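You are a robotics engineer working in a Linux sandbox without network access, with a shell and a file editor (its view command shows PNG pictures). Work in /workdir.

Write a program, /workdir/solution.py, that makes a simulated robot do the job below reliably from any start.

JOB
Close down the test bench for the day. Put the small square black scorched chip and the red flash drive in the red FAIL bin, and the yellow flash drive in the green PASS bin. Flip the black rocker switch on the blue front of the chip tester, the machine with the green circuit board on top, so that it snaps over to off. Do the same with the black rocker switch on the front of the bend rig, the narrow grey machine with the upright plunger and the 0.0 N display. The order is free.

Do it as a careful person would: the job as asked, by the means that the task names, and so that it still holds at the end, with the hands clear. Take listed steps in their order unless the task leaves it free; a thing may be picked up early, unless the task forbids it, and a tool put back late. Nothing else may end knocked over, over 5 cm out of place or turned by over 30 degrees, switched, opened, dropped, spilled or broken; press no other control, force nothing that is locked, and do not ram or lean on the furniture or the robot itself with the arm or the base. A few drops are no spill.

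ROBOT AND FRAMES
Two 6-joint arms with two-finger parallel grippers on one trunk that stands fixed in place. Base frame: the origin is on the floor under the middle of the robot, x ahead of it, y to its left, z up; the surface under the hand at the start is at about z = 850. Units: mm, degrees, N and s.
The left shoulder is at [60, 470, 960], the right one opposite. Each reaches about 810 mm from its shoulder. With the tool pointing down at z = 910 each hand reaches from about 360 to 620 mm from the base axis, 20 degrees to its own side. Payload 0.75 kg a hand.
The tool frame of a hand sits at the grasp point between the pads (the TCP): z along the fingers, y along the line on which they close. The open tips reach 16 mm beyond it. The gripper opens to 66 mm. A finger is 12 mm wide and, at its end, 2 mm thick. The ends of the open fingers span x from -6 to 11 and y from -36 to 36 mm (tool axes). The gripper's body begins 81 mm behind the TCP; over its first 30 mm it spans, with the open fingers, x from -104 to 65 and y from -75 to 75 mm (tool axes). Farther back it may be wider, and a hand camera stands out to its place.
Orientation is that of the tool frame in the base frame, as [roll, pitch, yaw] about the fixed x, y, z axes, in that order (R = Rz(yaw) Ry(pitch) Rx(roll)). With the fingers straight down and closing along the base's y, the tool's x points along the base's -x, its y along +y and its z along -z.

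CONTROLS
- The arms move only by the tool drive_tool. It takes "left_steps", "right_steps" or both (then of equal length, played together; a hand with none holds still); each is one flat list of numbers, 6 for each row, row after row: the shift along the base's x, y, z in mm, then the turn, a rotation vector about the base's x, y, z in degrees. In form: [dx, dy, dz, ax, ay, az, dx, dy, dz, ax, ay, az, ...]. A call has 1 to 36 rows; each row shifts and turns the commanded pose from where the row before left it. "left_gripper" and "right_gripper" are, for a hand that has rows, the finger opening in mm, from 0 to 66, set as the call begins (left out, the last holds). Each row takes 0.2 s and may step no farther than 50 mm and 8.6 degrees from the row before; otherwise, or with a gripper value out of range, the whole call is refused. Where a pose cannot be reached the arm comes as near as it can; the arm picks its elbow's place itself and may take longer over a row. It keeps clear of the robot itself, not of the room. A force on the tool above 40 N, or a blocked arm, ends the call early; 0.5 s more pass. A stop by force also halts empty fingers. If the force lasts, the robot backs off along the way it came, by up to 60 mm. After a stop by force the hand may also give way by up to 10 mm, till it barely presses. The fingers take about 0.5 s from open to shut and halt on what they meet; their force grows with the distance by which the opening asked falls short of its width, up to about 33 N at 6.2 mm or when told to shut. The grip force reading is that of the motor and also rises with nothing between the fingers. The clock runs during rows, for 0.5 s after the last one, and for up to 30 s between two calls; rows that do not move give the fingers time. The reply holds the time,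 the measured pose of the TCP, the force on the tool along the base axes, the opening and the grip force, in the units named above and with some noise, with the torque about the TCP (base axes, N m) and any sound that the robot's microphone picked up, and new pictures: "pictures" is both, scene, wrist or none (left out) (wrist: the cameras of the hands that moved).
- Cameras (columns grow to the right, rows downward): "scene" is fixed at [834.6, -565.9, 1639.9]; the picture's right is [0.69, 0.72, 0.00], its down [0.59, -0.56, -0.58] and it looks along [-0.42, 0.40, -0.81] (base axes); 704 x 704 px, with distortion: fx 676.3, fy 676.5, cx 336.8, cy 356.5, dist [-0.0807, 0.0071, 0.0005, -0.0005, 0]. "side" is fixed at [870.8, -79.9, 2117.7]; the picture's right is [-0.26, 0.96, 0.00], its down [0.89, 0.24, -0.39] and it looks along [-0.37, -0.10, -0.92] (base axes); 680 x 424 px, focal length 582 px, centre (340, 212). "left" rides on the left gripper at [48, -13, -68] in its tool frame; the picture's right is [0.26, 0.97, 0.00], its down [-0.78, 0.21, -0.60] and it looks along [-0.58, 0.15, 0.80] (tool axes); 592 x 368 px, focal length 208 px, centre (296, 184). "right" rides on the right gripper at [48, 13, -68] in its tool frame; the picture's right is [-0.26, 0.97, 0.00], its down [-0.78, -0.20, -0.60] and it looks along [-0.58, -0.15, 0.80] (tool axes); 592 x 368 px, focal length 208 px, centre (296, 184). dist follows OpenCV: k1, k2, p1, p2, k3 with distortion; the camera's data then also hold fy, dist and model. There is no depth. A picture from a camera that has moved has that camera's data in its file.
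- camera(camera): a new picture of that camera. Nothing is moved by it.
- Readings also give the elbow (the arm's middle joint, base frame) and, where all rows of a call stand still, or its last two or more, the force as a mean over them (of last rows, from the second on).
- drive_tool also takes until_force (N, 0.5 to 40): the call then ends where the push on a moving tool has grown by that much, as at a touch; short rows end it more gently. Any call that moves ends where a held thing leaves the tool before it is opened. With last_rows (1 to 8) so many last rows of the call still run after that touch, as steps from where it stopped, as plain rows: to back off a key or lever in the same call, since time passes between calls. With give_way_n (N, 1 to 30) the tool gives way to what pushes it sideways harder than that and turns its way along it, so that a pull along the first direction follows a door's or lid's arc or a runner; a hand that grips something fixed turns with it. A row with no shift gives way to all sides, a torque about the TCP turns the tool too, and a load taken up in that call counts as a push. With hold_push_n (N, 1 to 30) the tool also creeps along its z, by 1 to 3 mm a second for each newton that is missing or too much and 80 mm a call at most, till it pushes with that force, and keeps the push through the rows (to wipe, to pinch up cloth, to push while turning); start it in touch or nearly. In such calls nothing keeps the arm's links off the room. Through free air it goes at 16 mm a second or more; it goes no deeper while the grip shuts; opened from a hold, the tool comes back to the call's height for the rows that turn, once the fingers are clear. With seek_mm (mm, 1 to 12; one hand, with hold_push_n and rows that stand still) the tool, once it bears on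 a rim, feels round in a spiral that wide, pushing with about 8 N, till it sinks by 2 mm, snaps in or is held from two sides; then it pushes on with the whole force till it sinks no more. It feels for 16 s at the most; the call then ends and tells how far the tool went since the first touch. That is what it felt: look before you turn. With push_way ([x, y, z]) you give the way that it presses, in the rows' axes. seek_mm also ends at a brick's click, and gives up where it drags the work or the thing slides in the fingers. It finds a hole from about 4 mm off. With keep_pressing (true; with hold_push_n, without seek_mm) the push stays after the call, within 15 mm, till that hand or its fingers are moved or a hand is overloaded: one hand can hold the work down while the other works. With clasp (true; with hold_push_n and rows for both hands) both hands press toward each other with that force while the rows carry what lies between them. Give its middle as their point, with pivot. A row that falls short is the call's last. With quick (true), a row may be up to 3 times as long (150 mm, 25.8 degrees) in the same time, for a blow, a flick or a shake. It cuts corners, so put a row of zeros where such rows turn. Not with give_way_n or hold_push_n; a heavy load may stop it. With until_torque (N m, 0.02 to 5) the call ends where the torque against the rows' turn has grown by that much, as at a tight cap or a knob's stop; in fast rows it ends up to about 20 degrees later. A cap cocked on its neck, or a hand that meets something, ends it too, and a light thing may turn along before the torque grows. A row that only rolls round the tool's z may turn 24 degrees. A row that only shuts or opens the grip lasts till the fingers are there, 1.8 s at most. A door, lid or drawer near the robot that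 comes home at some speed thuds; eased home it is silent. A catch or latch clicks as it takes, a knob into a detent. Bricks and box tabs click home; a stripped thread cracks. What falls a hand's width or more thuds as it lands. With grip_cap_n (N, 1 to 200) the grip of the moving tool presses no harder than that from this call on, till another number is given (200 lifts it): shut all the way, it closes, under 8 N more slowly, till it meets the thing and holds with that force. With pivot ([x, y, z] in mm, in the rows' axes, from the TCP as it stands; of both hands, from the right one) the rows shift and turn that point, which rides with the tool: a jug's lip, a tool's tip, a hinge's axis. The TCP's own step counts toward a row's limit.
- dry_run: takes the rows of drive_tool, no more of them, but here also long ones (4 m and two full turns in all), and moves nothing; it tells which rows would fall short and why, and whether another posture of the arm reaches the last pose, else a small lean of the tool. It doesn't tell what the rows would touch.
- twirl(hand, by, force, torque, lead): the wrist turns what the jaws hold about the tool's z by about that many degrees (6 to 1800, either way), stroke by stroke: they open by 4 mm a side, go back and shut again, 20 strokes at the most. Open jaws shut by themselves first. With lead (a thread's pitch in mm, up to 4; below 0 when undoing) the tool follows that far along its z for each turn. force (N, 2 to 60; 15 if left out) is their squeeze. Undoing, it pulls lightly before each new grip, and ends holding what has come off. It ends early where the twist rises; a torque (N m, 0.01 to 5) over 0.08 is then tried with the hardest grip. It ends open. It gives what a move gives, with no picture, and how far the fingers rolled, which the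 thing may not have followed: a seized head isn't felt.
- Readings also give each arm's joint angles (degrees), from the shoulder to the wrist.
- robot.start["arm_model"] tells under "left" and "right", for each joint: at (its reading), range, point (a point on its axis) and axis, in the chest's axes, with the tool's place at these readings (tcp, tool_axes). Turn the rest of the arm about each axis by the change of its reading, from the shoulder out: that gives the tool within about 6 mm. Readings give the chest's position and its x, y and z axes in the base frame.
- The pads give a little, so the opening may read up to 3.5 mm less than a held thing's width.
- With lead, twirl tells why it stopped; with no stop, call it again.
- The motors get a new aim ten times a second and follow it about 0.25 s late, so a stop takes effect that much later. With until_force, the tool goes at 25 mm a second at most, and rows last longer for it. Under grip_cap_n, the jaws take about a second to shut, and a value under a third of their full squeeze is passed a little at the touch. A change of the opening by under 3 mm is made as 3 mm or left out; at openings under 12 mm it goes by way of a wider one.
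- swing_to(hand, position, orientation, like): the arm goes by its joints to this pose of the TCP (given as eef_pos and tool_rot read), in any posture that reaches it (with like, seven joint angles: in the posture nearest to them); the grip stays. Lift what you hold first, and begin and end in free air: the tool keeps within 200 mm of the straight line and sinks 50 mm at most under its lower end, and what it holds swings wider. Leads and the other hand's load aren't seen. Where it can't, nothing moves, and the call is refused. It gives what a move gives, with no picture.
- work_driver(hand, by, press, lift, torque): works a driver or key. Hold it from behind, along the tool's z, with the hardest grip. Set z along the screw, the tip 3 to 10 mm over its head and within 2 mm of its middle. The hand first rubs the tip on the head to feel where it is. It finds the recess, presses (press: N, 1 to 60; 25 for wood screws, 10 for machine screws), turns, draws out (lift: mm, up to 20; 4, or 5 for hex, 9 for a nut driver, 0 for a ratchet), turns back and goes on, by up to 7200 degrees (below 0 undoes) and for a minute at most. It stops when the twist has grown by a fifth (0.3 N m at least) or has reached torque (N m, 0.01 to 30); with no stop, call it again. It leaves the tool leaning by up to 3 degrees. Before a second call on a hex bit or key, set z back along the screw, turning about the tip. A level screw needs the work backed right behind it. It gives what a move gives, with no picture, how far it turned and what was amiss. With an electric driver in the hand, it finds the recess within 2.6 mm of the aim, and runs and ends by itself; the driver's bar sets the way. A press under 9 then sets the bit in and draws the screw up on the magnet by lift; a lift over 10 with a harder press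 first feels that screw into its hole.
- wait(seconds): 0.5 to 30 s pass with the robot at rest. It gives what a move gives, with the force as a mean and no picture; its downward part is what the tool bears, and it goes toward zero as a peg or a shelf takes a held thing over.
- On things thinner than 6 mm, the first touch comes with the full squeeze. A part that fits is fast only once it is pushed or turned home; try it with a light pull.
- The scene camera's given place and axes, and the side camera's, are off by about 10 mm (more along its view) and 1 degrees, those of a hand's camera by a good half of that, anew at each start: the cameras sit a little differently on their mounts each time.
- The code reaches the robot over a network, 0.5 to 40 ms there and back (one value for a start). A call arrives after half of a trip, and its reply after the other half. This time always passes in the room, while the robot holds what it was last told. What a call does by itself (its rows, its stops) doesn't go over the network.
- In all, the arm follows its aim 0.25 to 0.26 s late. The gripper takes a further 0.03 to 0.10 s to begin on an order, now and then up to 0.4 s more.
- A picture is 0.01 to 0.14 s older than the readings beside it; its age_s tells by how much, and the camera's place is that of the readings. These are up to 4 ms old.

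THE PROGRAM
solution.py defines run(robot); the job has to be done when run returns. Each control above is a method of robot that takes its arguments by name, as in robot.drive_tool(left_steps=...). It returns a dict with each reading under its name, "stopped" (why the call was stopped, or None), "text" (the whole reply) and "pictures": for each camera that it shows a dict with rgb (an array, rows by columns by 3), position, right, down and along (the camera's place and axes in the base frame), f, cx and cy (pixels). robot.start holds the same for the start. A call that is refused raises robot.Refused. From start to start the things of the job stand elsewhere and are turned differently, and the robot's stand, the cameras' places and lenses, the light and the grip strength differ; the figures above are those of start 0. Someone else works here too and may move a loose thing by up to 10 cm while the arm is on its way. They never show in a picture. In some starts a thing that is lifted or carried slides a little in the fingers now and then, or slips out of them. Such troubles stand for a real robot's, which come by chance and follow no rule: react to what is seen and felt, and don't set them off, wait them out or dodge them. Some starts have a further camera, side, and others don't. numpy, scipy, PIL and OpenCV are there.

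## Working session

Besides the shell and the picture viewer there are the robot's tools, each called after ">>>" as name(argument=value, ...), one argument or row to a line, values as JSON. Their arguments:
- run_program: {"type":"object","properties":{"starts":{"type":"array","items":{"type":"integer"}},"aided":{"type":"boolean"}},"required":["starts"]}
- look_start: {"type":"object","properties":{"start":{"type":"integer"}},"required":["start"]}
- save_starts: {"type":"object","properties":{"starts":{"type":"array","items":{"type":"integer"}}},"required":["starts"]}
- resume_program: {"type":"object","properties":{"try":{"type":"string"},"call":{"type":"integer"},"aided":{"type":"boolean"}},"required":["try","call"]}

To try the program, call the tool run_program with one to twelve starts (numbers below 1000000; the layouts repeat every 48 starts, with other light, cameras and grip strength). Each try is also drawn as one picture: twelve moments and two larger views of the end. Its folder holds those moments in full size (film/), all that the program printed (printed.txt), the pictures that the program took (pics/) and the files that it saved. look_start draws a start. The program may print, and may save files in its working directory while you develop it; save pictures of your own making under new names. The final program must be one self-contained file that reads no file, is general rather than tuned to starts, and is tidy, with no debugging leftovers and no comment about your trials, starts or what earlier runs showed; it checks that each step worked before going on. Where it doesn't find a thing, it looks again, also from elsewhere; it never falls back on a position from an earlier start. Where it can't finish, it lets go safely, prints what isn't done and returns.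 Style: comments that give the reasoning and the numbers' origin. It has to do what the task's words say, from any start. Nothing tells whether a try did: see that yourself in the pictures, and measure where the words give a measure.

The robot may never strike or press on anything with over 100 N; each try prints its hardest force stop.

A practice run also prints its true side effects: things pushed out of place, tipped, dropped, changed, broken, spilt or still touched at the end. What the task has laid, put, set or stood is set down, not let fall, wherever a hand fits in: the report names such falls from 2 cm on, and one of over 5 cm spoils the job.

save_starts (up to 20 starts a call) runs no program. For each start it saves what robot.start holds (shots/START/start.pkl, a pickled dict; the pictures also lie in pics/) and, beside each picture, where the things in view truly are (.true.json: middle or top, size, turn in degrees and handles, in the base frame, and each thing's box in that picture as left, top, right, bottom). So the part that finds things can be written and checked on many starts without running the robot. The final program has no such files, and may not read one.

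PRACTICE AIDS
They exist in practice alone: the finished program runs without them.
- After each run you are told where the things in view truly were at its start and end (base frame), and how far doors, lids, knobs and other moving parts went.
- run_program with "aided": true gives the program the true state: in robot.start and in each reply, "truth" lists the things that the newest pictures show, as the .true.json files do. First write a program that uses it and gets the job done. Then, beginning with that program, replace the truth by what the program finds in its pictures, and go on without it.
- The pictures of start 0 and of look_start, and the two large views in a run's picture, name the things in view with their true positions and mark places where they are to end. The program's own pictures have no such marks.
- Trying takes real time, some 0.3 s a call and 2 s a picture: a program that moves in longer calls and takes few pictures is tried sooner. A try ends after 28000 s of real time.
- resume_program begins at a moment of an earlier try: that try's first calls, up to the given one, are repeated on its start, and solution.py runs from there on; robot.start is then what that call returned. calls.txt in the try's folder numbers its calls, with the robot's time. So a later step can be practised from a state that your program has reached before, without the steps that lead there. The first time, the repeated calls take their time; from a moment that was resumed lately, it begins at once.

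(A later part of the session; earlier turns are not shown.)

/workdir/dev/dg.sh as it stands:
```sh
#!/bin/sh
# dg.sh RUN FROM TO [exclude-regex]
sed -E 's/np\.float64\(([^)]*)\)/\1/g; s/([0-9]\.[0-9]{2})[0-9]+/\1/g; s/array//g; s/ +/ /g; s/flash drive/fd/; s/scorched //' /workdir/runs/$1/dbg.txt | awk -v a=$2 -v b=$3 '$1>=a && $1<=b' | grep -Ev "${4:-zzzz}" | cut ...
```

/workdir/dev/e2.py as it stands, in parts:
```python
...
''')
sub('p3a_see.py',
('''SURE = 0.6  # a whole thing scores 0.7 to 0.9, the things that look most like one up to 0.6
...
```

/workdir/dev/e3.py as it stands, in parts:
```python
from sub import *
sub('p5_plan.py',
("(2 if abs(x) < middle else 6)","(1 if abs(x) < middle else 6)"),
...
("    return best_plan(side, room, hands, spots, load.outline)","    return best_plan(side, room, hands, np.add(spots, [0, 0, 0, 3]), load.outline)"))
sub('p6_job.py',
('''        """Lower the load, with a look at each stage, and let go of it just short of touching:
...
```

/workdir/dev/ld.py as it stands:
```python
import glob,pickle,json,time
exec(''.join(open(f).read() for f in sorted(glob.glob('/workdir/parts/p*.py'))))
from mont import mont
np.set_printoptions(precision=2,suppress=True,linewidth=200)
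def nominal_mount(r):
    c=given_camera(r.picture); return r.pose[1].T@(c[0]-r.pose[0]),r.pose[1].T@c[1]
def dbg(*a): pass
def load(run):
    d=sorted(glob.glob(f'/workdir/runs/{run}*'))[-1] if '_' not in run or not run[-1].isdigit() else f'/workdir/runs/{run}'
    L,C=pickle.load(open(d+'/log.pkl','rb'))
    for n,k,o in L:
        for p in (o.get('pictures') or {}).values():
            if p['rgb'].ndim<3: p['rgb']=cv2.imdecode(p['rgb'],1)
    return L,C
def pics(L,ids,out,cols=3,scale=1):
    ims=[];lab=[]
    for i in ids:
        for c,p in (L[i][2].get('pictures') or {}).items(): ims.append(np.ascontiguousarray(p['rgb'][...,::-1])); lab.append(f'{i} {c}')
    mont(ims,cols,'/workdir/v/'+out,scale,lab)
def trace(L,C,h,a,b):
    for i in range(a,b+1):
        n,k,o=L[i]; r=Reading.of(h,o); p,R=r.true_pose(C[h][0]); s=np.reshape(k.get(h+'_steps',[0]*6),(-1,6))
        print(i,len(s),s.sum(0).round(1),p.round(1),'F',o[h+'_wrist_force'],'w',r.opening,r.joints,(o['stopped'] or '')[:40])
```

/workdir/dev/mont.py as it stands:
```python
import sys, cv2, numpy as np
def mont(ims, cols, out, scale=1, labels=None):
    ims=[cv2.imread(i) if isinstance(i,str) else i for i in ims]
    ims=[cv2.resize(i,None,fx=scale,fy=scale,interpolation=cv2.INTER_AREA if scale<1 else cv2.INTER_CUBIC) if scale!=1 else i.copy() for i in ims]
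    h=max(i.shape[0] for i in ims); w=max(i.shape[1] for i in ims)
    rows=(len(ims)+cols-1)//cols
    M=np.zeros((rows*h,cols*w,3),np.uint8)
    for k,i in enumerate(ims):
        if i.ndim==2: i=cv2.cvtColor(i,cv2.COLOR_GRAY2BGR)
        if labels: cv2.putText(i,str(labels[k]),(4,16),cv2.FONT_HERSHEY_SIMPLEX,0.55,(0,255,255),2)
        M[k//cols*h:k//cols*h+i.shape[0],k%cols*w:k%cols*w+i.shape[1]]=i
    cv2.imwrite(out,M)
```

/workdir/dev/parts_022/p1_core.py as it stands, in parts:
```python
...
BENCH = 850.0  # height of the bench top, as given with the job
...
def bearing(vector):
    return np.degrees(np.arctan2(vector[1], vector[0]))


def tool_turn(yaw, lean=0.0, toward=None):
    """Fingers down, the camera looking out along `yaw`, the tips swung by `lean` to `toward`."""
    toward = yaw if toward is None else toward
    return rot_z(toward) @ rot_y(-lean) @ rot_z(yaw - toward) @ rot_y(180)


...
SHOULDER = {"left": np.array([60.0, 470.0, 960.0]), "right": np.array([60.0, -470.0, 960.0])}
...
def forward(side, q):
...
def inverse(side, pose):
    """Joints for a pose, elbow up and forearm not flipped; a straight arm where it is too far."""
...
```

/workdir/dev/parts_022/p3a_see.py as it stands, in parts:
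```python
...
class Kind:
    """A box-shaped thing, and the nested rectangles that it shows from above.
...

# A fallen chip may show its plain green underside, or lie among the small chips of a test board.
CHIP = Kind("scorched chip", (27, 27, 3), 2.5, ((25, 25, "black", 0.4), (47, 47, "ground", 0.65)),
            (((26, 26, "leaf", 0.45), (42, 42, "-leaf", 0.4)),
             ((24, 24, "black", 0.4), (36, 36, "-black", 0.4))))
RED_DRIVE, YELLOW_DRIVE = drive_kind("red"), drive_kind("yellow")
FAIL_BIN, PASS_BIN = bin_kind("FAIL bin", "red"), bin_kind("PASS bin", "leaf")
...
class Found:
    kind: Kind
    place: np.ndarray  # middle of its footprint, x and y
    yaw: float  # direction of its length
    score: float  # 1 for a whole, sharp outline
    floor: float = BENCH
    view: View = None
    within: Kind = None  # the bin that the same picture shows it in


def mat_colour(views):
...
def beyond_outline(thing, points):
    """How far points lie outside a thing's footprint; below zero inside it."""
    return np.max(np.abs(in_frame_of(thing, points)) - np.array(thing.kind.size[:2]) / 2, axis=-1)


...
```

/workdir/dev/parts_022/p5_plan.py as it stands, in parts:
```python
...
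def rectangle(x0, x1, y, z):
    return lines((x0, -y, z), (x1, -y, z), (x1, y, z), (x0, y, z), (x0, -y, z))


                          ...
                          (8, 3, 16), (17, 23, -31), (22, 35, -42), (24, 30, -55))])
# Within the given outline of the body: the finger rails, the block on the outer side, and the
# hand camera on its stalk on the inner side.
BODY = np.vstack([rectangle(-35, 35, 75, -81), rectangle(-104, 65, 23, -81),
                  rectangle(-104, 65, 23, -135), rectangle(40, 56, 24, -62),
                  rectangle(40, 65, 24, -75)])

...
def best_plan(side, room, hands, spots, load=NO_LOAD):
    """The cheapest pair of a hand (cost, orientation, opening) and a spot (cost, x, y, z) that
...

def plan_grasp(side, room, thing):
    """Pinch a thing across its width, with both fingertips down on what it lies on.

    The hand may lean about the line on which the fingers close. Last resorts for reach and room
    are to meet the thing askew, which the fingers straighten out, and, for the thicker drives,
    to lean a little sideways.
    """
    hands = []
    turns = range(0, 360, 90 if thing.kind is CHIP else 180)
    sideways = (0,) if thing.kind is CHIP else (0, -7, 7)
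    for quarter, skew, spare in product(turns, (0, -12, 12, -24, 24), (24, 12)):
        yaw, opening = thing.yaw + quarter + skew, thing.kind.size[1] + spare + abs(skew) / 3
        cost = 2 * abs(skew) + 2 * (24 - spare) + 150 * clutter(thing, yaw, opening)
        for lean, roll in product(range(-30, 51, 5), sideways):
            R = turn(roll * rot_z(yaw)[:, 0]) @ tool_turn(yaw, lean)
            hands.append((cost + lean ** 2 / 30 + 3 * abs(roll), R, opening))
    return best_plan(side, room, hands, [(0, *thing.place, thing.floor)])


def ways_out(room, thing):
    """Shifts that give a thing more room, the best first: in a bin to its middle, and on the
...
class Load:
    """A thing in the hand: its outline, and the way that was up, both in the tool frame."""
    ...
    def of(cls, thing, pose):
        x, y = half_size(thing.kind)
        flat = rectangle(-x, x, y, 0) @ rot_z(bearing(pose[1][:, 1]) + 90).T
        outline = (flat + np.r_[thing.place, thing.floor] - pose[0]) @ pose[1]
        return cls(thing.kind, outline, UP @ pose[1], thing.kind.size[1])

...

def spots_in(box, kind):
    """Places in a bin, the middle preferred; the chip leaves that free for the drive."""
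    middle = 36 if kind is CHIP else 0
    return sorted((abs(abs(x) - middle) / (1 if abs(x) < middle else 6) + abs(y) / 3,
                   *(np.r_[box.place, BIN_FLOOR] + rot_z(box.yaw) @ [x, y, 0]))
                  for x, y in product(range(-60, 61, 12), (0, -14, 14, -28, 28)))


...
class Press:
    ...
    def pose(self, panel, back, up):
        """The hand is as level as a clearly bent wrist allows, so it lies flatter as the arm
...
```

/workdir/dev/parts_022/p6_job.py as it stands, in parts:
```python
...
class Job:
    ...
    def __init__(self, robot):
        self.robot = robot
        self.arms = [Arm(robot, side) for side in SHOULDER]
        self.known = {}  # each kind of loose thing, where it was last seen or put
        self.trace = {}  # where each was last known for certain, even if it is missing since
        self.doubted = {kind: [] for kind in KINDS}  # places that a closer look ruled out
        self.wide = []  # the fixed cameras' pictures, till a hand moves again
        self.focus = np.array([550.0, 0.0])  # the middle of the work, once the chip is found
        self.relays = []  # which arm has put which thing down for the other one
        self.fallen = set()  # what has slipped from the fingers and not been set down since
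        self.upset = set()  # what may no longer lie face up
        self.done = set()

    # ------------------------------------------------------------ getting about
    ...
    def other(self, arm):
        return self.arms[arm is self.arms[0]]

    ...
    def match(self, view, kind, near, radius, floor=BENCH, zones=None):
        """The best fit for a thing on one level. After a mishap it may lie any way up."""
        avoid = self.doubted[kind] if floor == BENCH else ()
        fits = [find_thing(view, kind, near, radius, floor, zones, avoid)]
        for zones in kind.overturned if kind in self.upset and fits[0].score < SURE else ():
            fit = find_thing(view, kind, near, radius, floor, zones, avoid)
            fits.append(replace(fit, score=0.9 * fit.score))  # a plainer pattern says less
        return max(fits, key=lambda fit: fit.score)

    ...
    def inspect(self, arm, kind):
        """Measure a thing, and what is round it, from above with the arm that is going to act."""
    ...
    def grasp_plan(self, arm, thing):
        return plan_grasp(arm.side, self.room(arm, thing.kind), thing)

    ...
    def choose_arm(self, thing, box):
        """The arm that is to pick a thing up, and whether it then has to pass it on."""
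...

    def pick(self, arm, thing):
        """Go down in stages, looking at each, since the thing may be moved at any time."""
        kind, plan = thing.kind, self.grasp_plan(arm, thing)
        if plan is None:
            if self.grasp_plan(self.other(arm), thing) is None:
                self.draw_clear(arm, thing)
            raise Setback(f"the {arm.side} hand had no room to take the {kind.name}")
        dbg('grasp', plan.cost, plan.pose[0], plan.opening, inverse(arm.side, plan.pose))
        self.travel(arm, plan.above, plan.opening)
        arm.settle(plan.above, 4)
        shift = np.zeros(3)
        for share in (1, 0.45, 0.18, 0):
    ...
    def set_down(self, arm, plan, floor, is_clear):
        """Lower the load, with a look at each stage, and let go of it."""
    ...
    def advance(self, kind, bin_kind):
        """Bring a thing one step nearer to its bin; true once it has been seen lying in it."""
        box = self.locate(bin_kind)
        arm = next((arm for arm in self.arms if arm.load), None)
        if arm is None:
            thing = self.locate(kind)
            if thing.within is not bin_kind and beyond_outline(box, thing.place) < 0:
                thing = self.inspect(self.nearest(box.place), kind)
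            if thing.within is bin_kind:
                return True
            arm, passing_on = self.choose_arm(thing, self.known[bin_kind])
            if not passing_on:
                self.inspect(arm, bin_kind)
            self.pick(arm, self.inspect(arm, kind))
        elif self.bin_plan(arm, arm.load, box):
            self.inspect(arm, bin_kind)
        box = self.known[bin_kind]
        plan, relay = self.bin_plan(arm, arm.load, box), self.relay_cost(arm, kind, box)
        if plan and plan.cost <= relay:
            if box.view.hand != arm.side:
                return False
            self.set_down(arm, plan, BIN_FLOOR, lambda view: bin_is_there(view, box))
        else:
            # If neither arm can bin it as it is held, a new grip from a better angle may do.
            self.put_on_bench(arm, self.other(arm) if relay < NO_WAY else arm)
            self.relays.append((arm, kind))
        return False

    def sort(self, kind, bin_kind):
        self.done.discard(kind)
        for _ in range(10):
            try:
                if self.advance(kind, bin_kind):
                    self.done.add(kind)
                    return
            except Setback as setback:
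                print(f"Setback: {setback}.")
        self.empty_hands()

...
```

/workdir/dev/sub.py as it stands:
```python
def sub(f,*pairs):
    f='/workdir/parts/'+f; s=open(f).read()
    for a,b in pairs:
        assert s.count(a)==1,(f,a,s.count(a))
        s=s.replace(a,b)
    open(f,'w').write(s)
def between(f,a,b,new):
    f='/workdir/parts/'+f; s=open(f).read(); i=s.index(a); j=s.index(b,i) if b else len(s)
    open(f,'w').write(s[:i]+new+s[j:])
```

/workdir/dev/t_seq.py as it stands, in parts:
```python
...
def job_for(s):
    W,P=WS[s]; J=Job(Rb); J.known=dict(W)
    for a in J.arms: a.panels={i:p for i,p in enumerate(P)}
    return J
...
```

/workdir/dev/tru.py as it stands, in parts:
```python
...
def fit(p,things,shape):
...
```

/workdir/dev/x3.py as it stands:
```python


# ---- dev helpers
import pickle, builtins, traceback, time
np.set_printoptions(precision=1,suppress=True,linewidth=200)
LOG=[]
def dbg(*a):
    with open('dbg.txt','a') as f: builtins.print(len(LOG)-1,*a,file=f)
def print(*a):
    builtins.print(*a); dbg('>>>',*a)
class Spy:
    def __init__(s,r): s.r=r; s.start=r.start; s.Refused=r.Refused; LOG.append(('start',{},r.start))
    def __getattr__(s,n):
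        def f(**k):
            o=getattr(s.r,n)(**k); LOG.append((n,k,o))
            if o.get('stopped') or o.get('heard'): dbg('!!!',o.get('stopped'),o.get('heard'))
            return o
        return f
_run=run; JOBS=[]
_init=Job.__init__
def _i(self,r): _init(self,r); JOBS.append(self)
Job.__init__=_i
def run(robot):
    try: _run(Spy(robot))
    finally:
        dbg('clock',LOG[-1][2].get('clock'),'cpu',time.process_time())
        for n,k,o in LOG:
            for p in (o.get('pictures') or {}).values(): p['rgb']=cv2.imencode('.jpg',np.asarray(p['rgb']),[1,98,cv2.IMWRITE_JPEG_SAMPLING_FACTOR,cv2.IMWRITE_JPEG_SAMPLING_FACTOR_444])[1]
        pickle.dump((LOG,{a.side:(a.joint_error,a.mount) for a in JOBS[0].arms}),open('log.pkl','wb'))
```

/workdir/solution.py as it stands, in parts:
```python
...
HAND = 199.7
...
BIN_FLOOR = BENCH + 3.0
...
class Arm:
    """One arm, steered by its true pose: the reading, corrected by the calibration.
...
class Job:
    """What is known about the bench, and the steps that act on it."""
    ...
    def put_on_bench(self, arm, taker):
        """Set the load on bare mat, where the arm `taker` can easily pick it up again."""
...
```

```bash
cd /workdir/dev && cat > e1.py <<'EOF'
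from sub import *
sub('p3a_see.py',
('''# A fallen chip may show its plain green underside, or lie among the small chips of a test board.
CHIP = Kind("scorched chip", (27, 27, 3), 2.5, ((25, 25, "black", 0.4), (47, 47, "ground", 0.65)),
            (((26, 26, "leaf", 0.45), (42, 42, "-leaf", 0.4)),
             ((24, 24, "black", 0.4), (36, 36, "-black", 0.4))))
''','''# A fallen chip may show its plain green underside, or lie among the small chips of a test board.
UNDERSIDE = ((26, 26, "leaf", 0.45), (42, 42, "-leaf", 0.4))
CHIP = Kind("scorched chip", (27, 27, 3), 2.5, ((25, 25, "black", 0.4), (47, 47, "ground", 0.65)),
            (UNDERSIDE, ((24, 24, "black", 0.4), (36, 36, "-black", 0.4))))
'''),
('''    within: Kind = None  # the bin that the same picture shows it in
''','''    within: Kind = None  # the bin that the same picture shows it in
    face_down: bool = False
'''))
sub('p5_plan.py',
('def plan_grasp(side, room, thing):','def plan_grasp(side, room, thing, leans=range(-30, 51, 5)):'),
('product(range(-30, 51, 5), sideways)','product(leans, sideways)'),
('''def spots_in(box, kind):''','''def plan_topple(side, room, places, load):
    """Hold the chip 14 degrees past upright, twice what it takes to topple onto its other face,
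    and as low over one of the places as the hand camera allows."""
    toward = bearing(places[0] - SHOULDER[side][:2])
    turns = [tool_turn(toward + yaw, lean)
             for yaw, lean in product(range(-135, 136, 15), range(62, 75, 2))]
    hands = [(0, R, load.width + 15) for R in turns if R[2] @ load.up < np.cos(np.radians(104))]
    spots = [(4 * height + np.linalg.norm(place - places[0]) / 10, *place, BENCH + height)
             for place, height in product(places, range(18, 37, 3))]
    return best_plan(side, room, hands, spots, load.outline)


def spots_in(box, kind):'''))
sub('p6_job.py',
('''            fits.append(replace(fit, score=0.9 * fit.score))  # a plainer pattern says less
''','''            # A plainer pattern says less.
            fits.append(replace(fit, score=0.9 * fit.score, face_down=zones is UNDERSIDE))
'''),
('''    def pick(self, arm, thing):
        """Go down in stages, looking at each, since the thing may be moved at any time."""
        kind, plan = thing.kind, self.grasp_plan(arm, thing)
''','''    def turn_over(self, arm, chip):
        """Right a chip that has fallen face down: take it with the hand leaning back as far as its
        body allows, and let go of it leaning forward. False where there is no room for that."""
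        room = self.room(arm, CHIP)
        places = [chip.place + shift for shift in [0] + ways_out(room, chip)]
        grasp = plan_grasp(arm.side, room, chip, leans=(-38,))
        if not grasp or not plan_topple(arm.side, room, places, Load.of(chip, grasp.pose)):
            return False
        self.pick(arm, chip, grasp)
        self.turnings += 1
        plan = plan_topple(arm.side, room, places, arm.load) or grasp
        self.set_down(arm, plan, BENCH, lambda view: True)
        return True

    def pick(self, arm, thing, plan=None):
        """Go down in stages, looking at each, since the thing may be moved at any time."""
        kind, plan = thing.kind, plan or self.grasp_plan(arm, thing)
'''),
('''            self.pick(arm, self.inspect(arm, kind))
''','''            thing = self.inspect(arm, kind)
            if thing.face_down and self.turnings < 2 and self.turn_over(arm, thing):
                return False
            self.pick(arm, thing)
'''),
('''        self.done = set()
''','''        self.turnings = 0  # tries at righting the chip
        self.done = set()
'''),
("        for _ in range(10):\n            try:\n                if self.advance","        for _ in range(12):\n            try:\n                if self.advance"))
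EOF
PYTHONPATH=. python3 e1.py && cat t_cov.py | head -40; cat tru.py
```

```text
from t_seq import *
def corners(t): return np.array([[x,y] for x in(-1,-.5,0,.5,1) for y in(-1,0,1)])*(half_size(t.kind)-[6*(t.kind is not CHIP),0])@rot_z(t.yaw)[:2,:2].T+t.place
def one(s):
    rng=np.random.default_rng(s); out=[]
    for k,b in SORTING*2:
        J=job_for(s)
        while 1:
            t=replace(J.known[k],place=J.known[k].place+rng.uniform(40,100)*rot_z(rng.uniform(0,360))[:2,0],yaw=J.known[k].yaw+rng.uniform(-10,10))
            gaps={o.kind.name:beyond_outline(o,corners(t)).min() for o in J.known.values() if o.kind is not k}
            if min(gaps.values())>4: break
        J.known[k]=t; g=[J.grasp_plan(a,t) for a in J.arms]; g=[x.cost for x in g if x]
        out.append((s,k.name[0],min(g) if g else None,round(min(gaps.values())),min(gaps,key=gaps.get)[:4],round(min(np.hypot(*(t.place-S[:2])) for S in SHOULDER.values())),round(min((p.place[:2]-t.place)@rot_z(p.yaw)[:2,0] for p in WS[s][1]))))
    return out
if __name__=='__main__':
    R=sum(Pool(2).map(one,range(40)),[]); print(len(R),sum(r[2] is None for r in R))
    print([r[:2]+r[3:] for r in R if r[2] is None])
    print('ok near bins',sorted(r[3] for r in R if r[2] is not None and r[4] in('FAIL','PASS'))[:25])
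import json,pickle,numpy as np,cv2
from scipy.optimize import least_squares
from scipy.spatial.transform import Rotation as Ro
def camR(p):
    R=np.array([p['right'],p['down'],p['along']],float).T
    u,_,v=np.linalg.svd(R); return u@v
def proj(P,R,t,p):
    q=(np.asarray(P,float)-t)@R
    x=q[...,0]/q[...,2]; y=q[...,1]/q[...,2]
    if p.get('dist') is not None:
        k1,k2,p1,p2,k3=p['dist']; r=x*x+y*y; g=1+k1*r+k2*r*r+k3*r**3
        x,y=x*g+2*p1*x*y+p2*(r+2*x*x), y*g+p1*(r+2*y*y)+2*p2*x*y
    return np.stack([p['f']*x+p['cx'],p.get('fy',p['f'])*y+p['cy']],-1)
def corners(t):
    c=np.array(t['centre']); s=np.array(t['size'])/2; a=np.radians(t['yaw'])
    Rz=Ro.from_euler('z',a).as_matrix()
    return np.array([c+Rz@(s*[i,j,k]) for i in(-1,1) for j in(-1,1) for k in(-1,1)])
def fit(p,things,shape):
    R0=camR(p); t0=np.array(p['position'],float); H,W=shape[:2]
    T=[t for t in things if 'box' in t and 'size' in t and t.get('tilt',0)==0]
    def res(x):
        R=Ro.from_rotvec(np.radians(x[3:])).as_matrix()@R0; t=t0+x[:3]; o=[]
        for th in T:
            uv=proj(corners(th),R,t,p); b=np.r_[uv.min(0),uv.max(0)]; B=np.array(th['box'],float)
            ok=np.array([B[0]>0,B[1]>0,B[2]<W-1,B[3]<H-1])
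            o+=list((b-B)[ok])
        return np.array(o)
    n=len(res(np.zeros(6)))
    if n<12: return None
    r=least_squares(res,np.zeros(6),loss='soft_l1')
    return Ro.from_rotvec(np.radians(r.x[3:])).as_matrix()@R0,t0+r.x[:3],r.x,r.fun
if __name__=='__main__':
    np.set_printoptions(precision=1,suppress=True,linewidth=200)
    for s in range(16):
        d=pickle.load(open(f'../shots/{s}/start.pkl','rb'))
        for c in ('left','right','scene'):
            p=d['pictures'][c]; T=json.load(open(f'../shots/{s}/pics/000_{c}.true.json'))['things']
            f=fit(p,T,p['rgb'].shape)
            if f: print(s,c,f[2],len(f[3]),'rms %.2f'%np.sqrt(np.mean(f[3]**2)), d.get(c+'_joint angles'))
```

```bash
cd /workdir/dev && cat t_seq.py | head -30; cat > t_top.py <<'EOF'
from t_seq import *
def one(s):
    rng=np.random.default_rng(s); out=[]
    for i in range(2):
        J=job_for(s); c=J.known[CHIP]; b=J.known[FAIL_BIN]; del J.known[YELLOW_DRIVE]
        for _ in range(100):
            t=replace(c,place=c.place+rng.uniform(0.1,1)*(b.place-c.place)+rng.normal(0,15,2),yaw=rng.uniform(0,90))
            gap=min(beyond_outline(o,t.place) for o in J.known.values() if o.kind is not CHIP)
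            if gap>18: break
        J.known[CHIP]=t; res=[]; t0=time.time()
        first=J.choose_arm(t,b)[0]; t0=time.time()
        for a in (first,J.other(first)):
            room=J.room(a,CHIP); places=[t.place+sh for sh in [0]+ways_out(room,t)]
            g=plan_grasp(a.side,room,t,leans=(-38,))
            p=g and plan_topple(a.side,room,places,Load.of(t,g.pose))
            res.append((round(np.hypot(*(t.place-SHOULDER[a.side][:2]))),g and (round(g.cost),inverse(a.side,g.pose)[3:].round()),p and (round(p.cost),inverse(a.side,p.pose)[3:].round())))
        out.append((s,round(gap),*res,round(time.time()-t0,1)))
    return out
if __name__=='__main__':
    R=sum(Pool(2).map(one,range(40)),[])
    for r in R[::2]: print(str(r).replace('array',''))
    print(len(R),sum(bool(r[2][1]) for r in R),sum(bool(r[2][2]) for r in R),sum(bool(r[2][2] or r[3][2]) for r in R))
EOF
timeout 550 python3 t_top.py
```

```text
from t_plan import *
import sys
class Rb: start=pickle.load(open('../shots/0/start.pkl','rb'))
def job_for(s):
    W,P=WS[s]; J=Job(Rb); J.known=dict(W)
    for a in J.arms: a.panels={i:p for i,p in enumerate(P)}
    return J
def one(s):
    J=job_for(s); out=f'{s:2d} '; t=time.time()
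    for k,b in SORTING:
        if k not in J.known: out+=' ? |'; continue
        arm,relay=J.choose_arm(J.known[k],J.known[b]); arm.calibrated=True
        g=J.grasp_plan(arm,J.known[k])
        if not g: out+=' NOGRASP |'; continue
        out+=f'{arm.side[0].upper()}{g.cost:.0f}'; load=Load.of(J.known[k],g.pose)
        if relay:
            arm=J.other(arm); arm.calibrated=True; out+='~'
            load=Load.of(Found(k,np.zeros(2),0,1),(np.array([0,0,866.]),tool_turn(0,10)))
        p=J.bin_plan(arm,load,J.known[b])
        if not p: out+=' NOBIN |'; continue
        gap=p.gap(Room([J.known[b]],[]),load.outline); tilt=np.degrees(np.arccos(min(1,p.pose[1][2]@load.up)))
        J.known[k]=load.lying(p.pose,BIN_FLOOR); x,y=in_frame_of(J.known[b],J.known[k].place)
        out+=f'>{p.cost:.0f} ({x:.0f},{y:.0f}) g{gap:.0f} t{tilt:.0f}'
        if k is RED_DRIVE: out+=f' sep{beyond_outline(J.known[k],J.known[CHIP].place):.0f}'
        out+=' | '
    return out+f'{time.time()-t:.0f}s'
if __name__=='__main__':
    cv2.setNumThreads(1)
    print('\n'.join(Pool(2).map(one,eval(sys.argv[1]))))multiprocessing.pool.RemoteTraceback: 
"""
Traceback (most recent call last):
  File "/workdir/dev/t_top.py", line 13, in one
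    room=J.room(a,CHIP); places=[t.place+sh for sh in [0]+ways_out(room,t)]
                                                          ~~~~~~~~^^^^^^^^
  File "<string>", line 995, in ways_out
  File "<string>", line 573, in mat_share
AttributeError: 'NoneType' object has no attribute 'sample'
"""

The above exception was the direct cause of the following exception:

Traceback (most recent call last):
  File "/workdir/dev/t_top.py", line 20, in <module>
    R=sum(Pool(2).map(one,range(40)),[])
          ~~~~~~~~~~~^^^^^^^^^^^^^^^
AttributeError: 'NoneType' object has no attribute 'sample'
```

```bash
cd /workdir/dev && sed -i '1a import ld; ld.mat_share=lambda *a,**k:1.0' t_top.py && timeout 550 python3 t_top.py
```

```text
(0, 138, (545, (102, ([-45.,  53., -87.])), (173, ([-68.,  85., 118.]))), (884, None, None), 0.4)
(1, 58, (462, (100, ([-34.,  84., -54.])), (175, ([-78.,  71., 134.]))), (994, None, None), 0.5)
(2, 136, (487, (102, ([-49.,  50., -78.])), (174, ([-60.,  98., 124.]))), (843, None, None), 0.5)
(3, 28, (601, None, None), (628, (174, ([38., 79., 95.])), (172, ([-73.,  71., 107.]))), 0.3)
(4, 50, (580, (168, ([38., 89., 78.])), (173, ([  68.,   87., -111.]))), (622, (153, ([ -35.,   37., -122.])), (172, ([-73.,  71., 108.]))), 0.5)
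(5, 72, (641, (104, ([ -37.,   53., -110.])), (176, ([-81.,  52., 106.]))), (686, None, None), 0.2)
(6, 112, (556, (103, ([-46.,  48., -93.])), (173, ([-68.,  86., 116.]))), (838, None, None), 0.4)
(7, 66, (474, (99, ([-27., 101., -44.])), (174, ([-60.,  97., 127.]))), (921, None, None), 0.4)
(8, 87, (439, (98, ([-24.,  98., -38.])), (174, ([-52., 108., 132.]))), (897, None, None), 0.5)
(9, 49, (493, (102, ([-48.,  51., -79.])), (174, ([-60.,  98., 123.]))), (834, None, None), 0.4)
(10, 47, (507, (125, ([-38.,  77., -67.])), (173, ([-61.,  99., 121.]))), (809, None, None), 0.4)
(11, 105, (558, (102, ([40., 73., 79.])), (173, ([-68.,  86., 115.]))), (932, None, None), 0.5)
(12, 60, (502, (100, ([-38.,  79., -64.])), (174, ([-61.,  98., 122.]))), (945, None, None), 0.4)
(13, 177, (525, (101, ([-42.,  67., -75.])), (173, ([-62., 100., 117.]))), (925, None, None), 0.5)
(14, 83, (414, (101, ([-52.,  50., -68.])), (175, ([-57.,  94., 135.]))), (845, None, None), 0.5)
(15, 53, (429, (100, ([-45.,  60., -64.])), (174, ([-58.,  95., 133.]))), (945, None, None), 0.5)
(16, 52, (453, (100, ([-40.,  70., -61.])), (174, ([-67.,  83., 132.]))), (852, None, None), 0.4)
(17, 112, (487, (102, ([-52.,  41., -84.])), (174, ([-60.,  98., 124.]))), (890, None, None), 0.5)
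(18, 108, (381, (99, ([-38.,  70., -51.])), (175, ([-56.,  93., 139.]))), (967, None, None), 0.5)
(19, 72, (458, (99, ([-33.,  85., -53.])), (174, ([-59.,  96., 129.]))), (905, None, None), 0.5)
(20, 112, (488, (99, ([-30.,  97., -51.])), (174, ([-60.,  98., 124.]))), (910, None, None), 0.5)
(21, 155, (476, (100, ([32., 89., 53.])), (174, ([-60.,  97., 126.]))), (942, None, None), 0.5)
(22, 68, (659, (178, ([ 27.,  39., 136.])), None), (701, None, None), 0.2)
(23, 142, (595, (103, ([-41.,  64., -91.])), (173, ([-75.,  71., 114.]))), (1066, None, None), 0.4)
(24, 89, (528, (101, ([-42.,  66., -76.])), (173, ([-62., 100., 117.]))), (851, None, None), 0.4)
(25, 113, (484, (103, ([-56.,  31., -91.])), (174, ([-60.,  97., 125.]))), (870, None, None), 0.5)
(26, 45, (459, (100, ([-38.,  75., -59.])), (174, ([-59.,  96., 129.]))), (848, None, None), 0.4)
(27, 28, (336, (96, ([-11.,  94., -15.])), (175, ([-53.,  92., 145.]))), (976, None, None), 0.5)
(28, 129, (525, (102, ([44., 61., 78.])), (173, ([-62., 100., 117.]))), (900, None, None), 0.5)
(29, 54, (460, (98, ([ 24., 102.,  39.])), (174, ([-59.,  96., 129.]))), (930, None, None), 0.4)
(30, 101, (525, (101, ([-43.,  64., -77.])), (173, ([-62., 100., 117.]))), (795, None, None), 0.4)
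(31, 34, (511, (166, ([ 30., 106.,  53.])), (173, ([  61.,   99., -120.]))), (608, None, None), 0.4)
(32, 44, (542, (103, ([36., 88., 68.])), (176, ([-68.,  87., 111.]))), (855, None, None), 0.3)
(33, 58, (412, (100, ([-41.,  67., -57.])), (175, ([-57.,  94., 136.]))), (913, None, None), 0.6)
(34, 130, (535, (102, ([-45.,  58., -82.])), (173, ([-68.,  85., 119.]))), (826, None, None), 0.4)
(35, 27, (516, (101, ([-43.,  65., -75.])), (173, ([-61.,  99., 119.]))), (866, None, None), 0.4)
(36, 31, (494, (130, ([-29., 103., -49.])), (174, ([-60.,  98., 123.]))), (861, None, None), 0.4)
(37, 81, (457, (100, ([-35.,  80., -56.])), (174, ([-59.,  96., 129.]))), (950, None, None), 0.5)
(38, 86, (496, (126, ([47., 54., 77.])), (174, ([-60.,  98., 123.]))), (676, (106, ([ -28.,   45., -132.])), (172, ([-78.,  55., 102.]))), 0.7)
(39, 71, (484, (103, ([-56.,  32., -90.])), (174, ([-60.,  97., 125.]))), (829, None, None), 0.5)
80 77 76 77
```

```bash
cd /workdir/dev && cat > e2.py <<'EOF'
from sub import *
sub('p5_plan.py',
('''# Within the given outline of the body: the finger rails, the block on the outer side, and the
# hand camera on its stalk on the inner side.
''','''# Within the given outline of the body: the finger rails, the block on the outer side, the hand
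# camera on its stalk on the inner side, and the back of the wrist.
'''),
("rectangle(40, 65, 24, -75)])","rectangle(40, 65, 24, -75), rectangle(-30, 30, 30, -HAND - 30)])"))
EOF
PYTHONPATH=. python3 e2.py; cat > x8.py <<'EOF'
# flip the chip on purpose, to exercise the righting
_sd=Job.set_down; ST=['put','flip']
def _s(self,arm,plan,floor,is_clear):
    if ST[:1]==['put'] and floor==BIN_FLOOR:
        ST.pop(0); self.put_on_bench(arm,arm); return
    _sd(self,arm,plan,floor,is_clear)
Job.set_down=_s
_in=Job.inspect
def _n(self,arm,kind):
    t=_in(self,arm,kind)
    if kind is CHIP:
        print('CHIP',len(LOG),t.place,round(t.score,2),t.face_down)
        if ST==['flip']:
            ST.pop(0); t.face_down=True; self.upset.add(CHIP); self.turnings=-1
    return t
Job.inspect=_n
_sg=Arm.set_grip
def _g(self,o):
    dbg('grip',o,'lean',round(np.degrees(np.arccos(-self.pose[1][2,2])),1),'z',self.pose[0][2].round(1)); _sg(self,o)
Arm.set_grip=_g
Job.switch_off=lambda s,m:s.done.add(m)
SORTING=SORTING[1:2]
Job.check_bins=lambda s:None
EOF
cd ..; cat parts/p*.py dev/x3.py dev/x8.py > solution.py; python3 -m py_compile solution.py
```

```text
(no output)
```

>>> run_program(
  starts=[31,27,20],
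  aided=true,
)

```text
start 31: the program ran to its end; ended at 219 s after 123 calls; force stops 0; side effects: none; picture: runs/023_start31/film.png
truly, at the start (base frame, mm): chip tester power switch middle [732.0, 133.0, 888.0], turned to 7.0 degrees (shut -7.0, open 7.0); bend rig power switch middle [719.0, -100.0, 883.0], turned to 7.0 degrees (shut -7.0, open 7.0); flash drive middle [311.0, 96.0, 855.0], turned 149.0 degrees; fail bin middle [278.0, -131.0, 875.0], turned -176.0 degrees; flash drive middle [527.0, 153.0, 855.0], turned -42.0 degrees; pass bin middle [396.0, 320.0, 875.0], turned 150.0 degrees; scorched chip middle [554.0, 79.0, 852.0], turned 18.0 degrees; flash module middle [507.0, -198.0, 851.0], turned -88.0 degrees; test board middle [535.0, -54.0, 852.0], turned -90.0 degrees; flash module middle [562.0, -196.0, 851.0], turned -99.0 degrees; memory card middle [506.0, -298.0, 852.0], turned -83.0 degrees; test bench drives drawer middle [368.0, 176.0, 667.0], slid to 0.0 (shut 0.0, open 380.0); test board middle [639.0, -65.0, 852.0], turned -97.0 degrees; memory module middle [630.0, -225.0, 852.0], turned -91.0 degrees
truly, at the end (base frame, mm): chip tester power switch middle [732.0, 133.0, 888.0], turned to 7.0 degrees (shut -7.0, open 7.0); bend rig power switch middle [719.0, -100.0, 883.0], turned to 7.0 degrees (shut -7.0, open 7.0); flash drive middle [311.0, 96.0, 855.0], turned 149.0 degrees; fail bin middle [278.0, -131.0, 875.0], turned -176.0 degrees; flash drive middle [527.0, 153.0, 855.0], turned -42.0 degrees; pass bin middle [396.0, 320.0, 875.0], turned 150.0 degrees; scorched chip middle [276.0, -98.0, 855.0], turned 7.0 degrees; cleanroom wiper middle [536.0, -415.0, 853.0], its own corners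 [[482.0, -361.0, 851.0], [480.0, -367.0, 851.0], [485.0, -369.0, 852.0], [492.0, -365.0, 854.0]], 30% lying open; solid-state drive middle [521.0, -574.0, 855.0], turned -1.0 degrees; memory card middle [506.0, -298.0, 852.0], turned -83.0 degrees; solid-state drive middle [515.0, -679.0, 855.0], turned -4.0 degrees; solvent dispenser middle [632.0, -565.0, 894.0], turned -93.0 degrees; antistatic brush middle [660.0, -410.0, 857.0], turned -90.0 degrees; log book middle [681.0, 510.0, 874.0], turned -91.0 degrees; flash module middle [507.0, -198.0, 851.0], turned -88.0 degrees; log book middle [680.0, 510.0, 858.0], turned -91.0 degrees
truly, parts that move: chip tester power switch turns from -7 (shut) to 7 (open) degrees: 7 at the start, 7 to 7 on the way, 7 at the end; bend rig power switch turns from -7 (shut) to 7 (open) degrees: 7 at the start, 7 to 7 on the way, 7 at the end; test bench drives drawer slides from 0 (shut) to 380 (open) mm: 0 at the start, 0 to 0 on the way, 0 at the end; desiccator nitrogen valve turns from 0 (shut) to 90 (open) degrees: -0 at the start, -0 to -0 on the way, -0 at the end; chip tester test dial turns from -30 (shut) to 30 (open) degrees: -30 at the start, -30 to -30 on the way, -30 at the end; chip tester start button slides from 0 (shut) to 2 (open) mm: -0 at the start, -0 to -0 on the way, -0 at the end; bend rig zero button slides from 0 (shut) to 2 (open) mm: -0 at the start, -0 to -0 on the way, -0 at the end; chip tester socket lid turns from 0 (shut) to 105 (open) degrees: -0 at the start, -0 to -0 on the way, -0 at the end
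CHIP 25 [546.8  70.2] 0.86 False
CHIP 57 [550.9 279.7] 0.86 False
Setback: the fingers missed the scorched chip.
CHIP 82 [551.1 280. ] 0.86 False
CHIP 123 [276.2 -96.8] 0.84 False
The bench is closed down.

start 27: the program ran to its end; ended at 195 s after 122 calls; force stops 1, the hardest at 40 N; side effects: none; picture: runs/023_start27/film.png
truly, at the start (base frame, mm): chip tester power switch middle [715.0, -260.0, 888.0], turned to 7.0 degrees (shut -7.0, open 7.0); bend rig power switch middle [703.0, -493.0, 883.0], turned to 7.0 degrees (shut -7.0, open 7.0); flash drive middle [472.0, -250.0, 855.0], turned -172.0 degrees; fail bin middle [341.0, -511.0, 875.0], turned 60.0 degrees; flash drive middle [555.0, -284.0, 855.0], turned -119.0 degrees; pass bin middle [480.0, -84.0, 875.0], turned 176.0 degrees; scorched chip middle [497.0, -326.0, 852.0], turned 92.0 degrees; test board middle [518.0, -437.0, 852.0], turned -90.0 degrees; flash module middle [491.0, -581.0, 851.0], turned -88.0 degrees; flash module middle [546.0, -579.0, 851.0], turned -99.0 degrees; memory card middle [491.0, -681.0, 852.0], turned -83.0 degrees; test board middle [623.0, -448.0, 852.0], turned -97.0 degrees; memory module middle [614.0, -607.0, 852.0], turned -91.0 degrees; plastic tweezers middle [666.0, -295.0, 854.0], turned -85.0 degrees; bend rig zero button middle [707.0, -452.0, 894.0], slid to -0.0 (shut 0.0, open 2.0)
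truly, at the end (base frame, mm): chip tester power switch middle [715.0, -260.0, 888.0], turned to 7.0 degrees (shut -7.0, open 7.0); bend rig power switch middle [703.0, -493.0, 883.0], turned to 7.0 degrees (shut -7.0, open 7.0); flash drive middle [472.0, -250.0, 855.0], turned -172.0 degrees; fail bin middle [341.0, -511.0, 875.0], turned 60.0 degrees; flash drive middle [555.0, -284.0, 855.0], turned -119.0 degrees; pass bin middle [480.0, -84.0, 875.0], turned 176.0 degrees; scorched chip middle [332.0, -507.0, 855.0], turned 55.0 degrees; flash module middle [491.0, -581.0, 851.0], turned -88.0 degrees; test board middle [518.0, -437.0, 852.0], turned -90.0 degrees; flash module middle [546.0, -579.0, 851.0], turned -99.0 degrees; memory card middle [491.0, -681.0, 852.0], turned -83.0 degrees; test board middle [623.0, -448.0, 852.0], turned -97.0 degrees; memory module middle [614.0, -607.0, 852.0], turned -91.0 degrees; bend rig zero button middle [707.0, -452.0, 894.0], slid to -0.0 (shut 0.0, open 2.0); plastic tweezers middle [666.0, -295.0, 854.0], turned -85.0 degrees; cleanroom wiper middle [520.0, -809.0, 853.0], its own corners [[466.0, -755.0, 851.0], [464.0, -761.0, 851.0], [469.0, -763.0, 852.0], [476.0, -759.0, 854.0]], 30% lying open
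truly, parts that move: chip tester power switch turns from -7 (shut) to 7 (open) degrees: 7 at the start, 7 to 7 on the way, 7 at the end; bend rig power switch turns from -7 (shut) to 7 (open) degrees: 7 at the start, 7 to 7 on the way, 7 at the end; bend rig zero button slides from 0 (shut) to 2 (open) mm: -0 at the start, -0 to -0 on the way, -0 at the end; bend rig ram slides from 0 (shut) to 20 (open) mm: -0 at the start, -0 to -0 on the way, -0 at the end; chip tester start button slides from 0 (shut) to 2 (open) mm: -0 at the start, -0 to -0 on the way, -0 at the end; chip tester test dial turns from -30 (shut) to 30 (open) degrees: -30 at the start, -30 to -30 on the way, -30 at the end; desiccator door turns from 0 (shut) to 105 (open) degrees: 0 at the start, 0 to 0 on the way, 0 at the end; chip tester socket lid turns from 0 (shut) to 105 (open) degrees: -0 at the start, -0 to -0 on the way, -0 at the end
CHIP 25 [ 490.5 -317.5] 0.85 False
Setback: the scorched chip has moved.
CHIP 36 [ 449. -281.] 0.84 False
CHIP 66 [ 291.2 -181.9] 0.81 False
CHIP 97 [ 254.8 -144. ] 0.74 False
CHIP 122 [ 328.8 -501.2] 0.89 False
The bench is closed down.

start 20: the program ran to its end; ended at 184 s after 111 calls; force stops 0; side effects: none; picture: runs/023_start20/film.png
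truly, at the start (base frame, mm): chip tester power switch middle [743.0, 486.0, 888.0], turned to 7.0 degrees (shut -7.0, open 7.0); bend rig power switch middle [766.0, 254.0, 883.0], turned to 7.0 degrees (shut -7.0, open 7.0); flash drive middle [407.0, 367.0, 855.0], turned -130.0 degrees; fail bin middle [436.0, 125.0, 875.0], turned 156.0 degrees; flash drive middle [476.0, 406.0, 855.0], turned -158.0 degrees; pass bin middle [403.0, 712.0, 875.0], turned 67.0 degrees; scorched chip middle [541.0, 385.0, 852.0], turned -117.0 degrees; memory card middle [568.0, 24.0, 852.0], turned -74.0 degrees; flash module middle [553.0, 123.0, 851.0], turned -79.0 degrees; test board middle [559.0, 269.0, 852.0], turned -81.0 degrees; flash module middle [608.0, 133.0, 851.0], turned -90.0 degrees; cleanroom wiper middle [632.0, -86.0, 853.0], its own corners [[571.0, -41.0, 851.0], [569.0, -47.0, 851.0], [574.0, -48.0, 852.0], [581.0, -43.0, 854.0]], 30% lying open; plastic tweezers middle [684.0, 432.0, 854.0], turned -76.0 degrees; test board middle [664.0, 274.0, 852.0], turned -88.0 degrees; memory module middle [680.0, 115.0, 852.0], turned -82.0 degrees; chip tester start button middle [741.0, 529.0, 899.0], slid to -0.0 (shut 0.0, open 2.0)
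truly, at the end (base frame, mm): chip tester power switch middle [743.0, 486.0, 888.0], turned to 7.0 degrees (shut -7.0, open 7.0); bend rig power switch middle [766.0, 254.0, 883.0], turned to 7.0 degrees (shut -7.0, open 7.0); flash drive middle [407.0, 367.0, 855.0], turned -130.0 degrees; fail bin middle [436.0, 125.0, 875.0], turned 156.0 degrees; flash drive middle [476.0, 406.0, 855.0], turned -158.0 degrees; pass bin middle [403.0, 712.0, 875.0], turned 67.0 degrees; scorched chip middle [443.0, 138.0, 855.0], turned 149.0 degrees; solid-state drive middle [645.0, -456.0, 855.0], turned 6.0 degrees; solid-state drive middle [635.0, -351.0, 855.0], turned 5.0 degrees; test board middle [559.0, 269.0, 852.0], turned -81.0 degrees; antistatic foam pad middle [674.0, -574.0, 863.0]; plastic tweezers middle [684.0, 432.0, 854.0], turned -76.0 degrees; solid-state drive middle [625.0, -247.0, 855.0], turned 8.0 degrees; test bench drives drawer middle [376.0, 472.0, 667.0], slid to 0.0 (shut 0.0, open 380.0); chip tester start button middle [741.0, 529.0, 899.0], slid to -0.0 (shut 0.0, open 2.0); chip tester test dial middle [726.0, 595.0, 894.0], turned to -30.0 degrees (shut -30.0, open 30.0)
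truly, parts that move: chip tester power switch turns from -7 (shut) to 7 (open) degrees: 7 at the start, 7 to 7 on the way, 7 at the end; bend rig power switch turns from -7 (shut) to 7 (open) degrees: 7 at the start, 7 to 7 on the way, 7 at the end; chip tester start button slides from 0 (shut) to 2 (open) mm: -0 at the start, -0 to -0 on the way, -0 at the end; test bench drives drawer slides from 0 (shut) to 380 (open) mm: 0 at the start, 0 to 0 on the way, 0 at the end; bend rig zero button slides from 0 (shut) to 2 (open) mm: -0 at the start, -0 to -0 on the way, -0 at the end; chip tester test dial turns from -30 (shut) to 30 (open) degrees: -30 at the start, -30 to -30 on the way, -30 at the end; bend rig ram slides from 0 (shut) to 20 (open) mm: -0 at the start, -0 to -0 on the way, -0 at the end; drive copier mode dial turns from -60 (shut) to 60 (open) degrees: -60 at the start, -60 to -60 on the way, -60 at the end
CHIP 25 [544.2 378.8] 0.85 False
CHIP 53 [431.3 539.8] 0.83 False
CHIP 86 [499.1 532.6] 0.85 False
CHIP 111 [443.2 131.8] 0.84 False
The bench is closed down.
```

```bash
cd /workdir; sh dev/dg.sh 023_start31 57 82 'see|choice'; echo; sh dev/dg.sh 023_start27 66 97 'see|choice'; echo;  sh dev/dg.sh 023_start20 53 86 'see|choice'; cd dev; python3 -c "
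from ld import *
L,C=load('023_start20'); pics(L,range(56,87),'a.png',3,0.8)"
```

```text
60 close 1 [-0.8 3.8] 1 0.85 [-0.1 0.5 -0.5]
62 close 0.45 [-1.1 3.9] 1 0.83 [-0.7 3.2 0.9]
64 close 0.18 [-1. 3.] 0 0.82 [1.3 0.7 8.2]
72 landed 0.97
73 close 0 [-0.7 2.8] -1 0.79 [ 0.9 -1. 1. ]
73 grip 0 lean 37.4 z 865.4
74 width 0.0
74 grip 51.0 lean 37.5 z 865.4
75 >>> Setback: the fingers missed the chip.
81 >>> CHIP 82 [551.1 280. ] 0.86 False
81 grasp 0.15 [553.4 279. 866. ] 51.0 [-21.2 40.7 65.3 0. 74. 1.8]

67 close 1 [-0.2 1.8] 0 0.9 [0.4 0.3 1.4]
69 close 0.45 [-0.6 1.4] -1 0.89 [ -0.2 0.9 -12.6]
71 close 0.18 [-0.8 1.1] -2 0.88 [-1.3 0.1 -1.4]
80 landed -0.85
81 close 0 [-1.1 1.3] -1 0.84 [-1.5 -0.2 -0.9]
81 grip 0 lean 37.0 z 863.6
82 width 25.8
83 release 174.88 [ 281.5 -174.2 903.4] [ 79.4 30.7 103.6 -55. 92.9 140.8]
90 landed 2.87
90 grip 40.8 lean 67.6 z 905.4
96 >>> CHIP 97 [ 254.8 -144. ] 0.74 False
96 grasp 5.06 [ 257.3 -144.1 866. ] 51.0 [ 58.8 14.6 109.8 -0. 55.6 60.8]

55 close 1 [ 1.2 -1.2] -1 0.83 [ 1. -0.2 0.1]
57 close 0.45 [ 0.9 -1.4] -1 0.83 [ -1.6 -2.4 -12.8]
59 close 0.18 [ 0.5 -1.1] 0 0.84 [ 0.1 -0.3 1.4]
68 landed -1.37
69 close 0 [ 0.7 -1.3] -3 0.84 [ 0.9 0.4 -1.4]
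69 grip 0 lean 36.9 z 863.1
70 width 26.2
71 release 167.24 [433.6 527.6 905.3] [ -17. 31.4 101.7 55.4 93.3 -139.6]
79 landed 2.65
79 grip 41.2 lean 67.6 z 906.6
85 >>> CHIP 86 [499.1 532.6] 0.85 False
85 grasp 2.66 [501.4 531.6 866. ] 51.0 [ 7.9 25. 93. 0. 62. 31.9]
```

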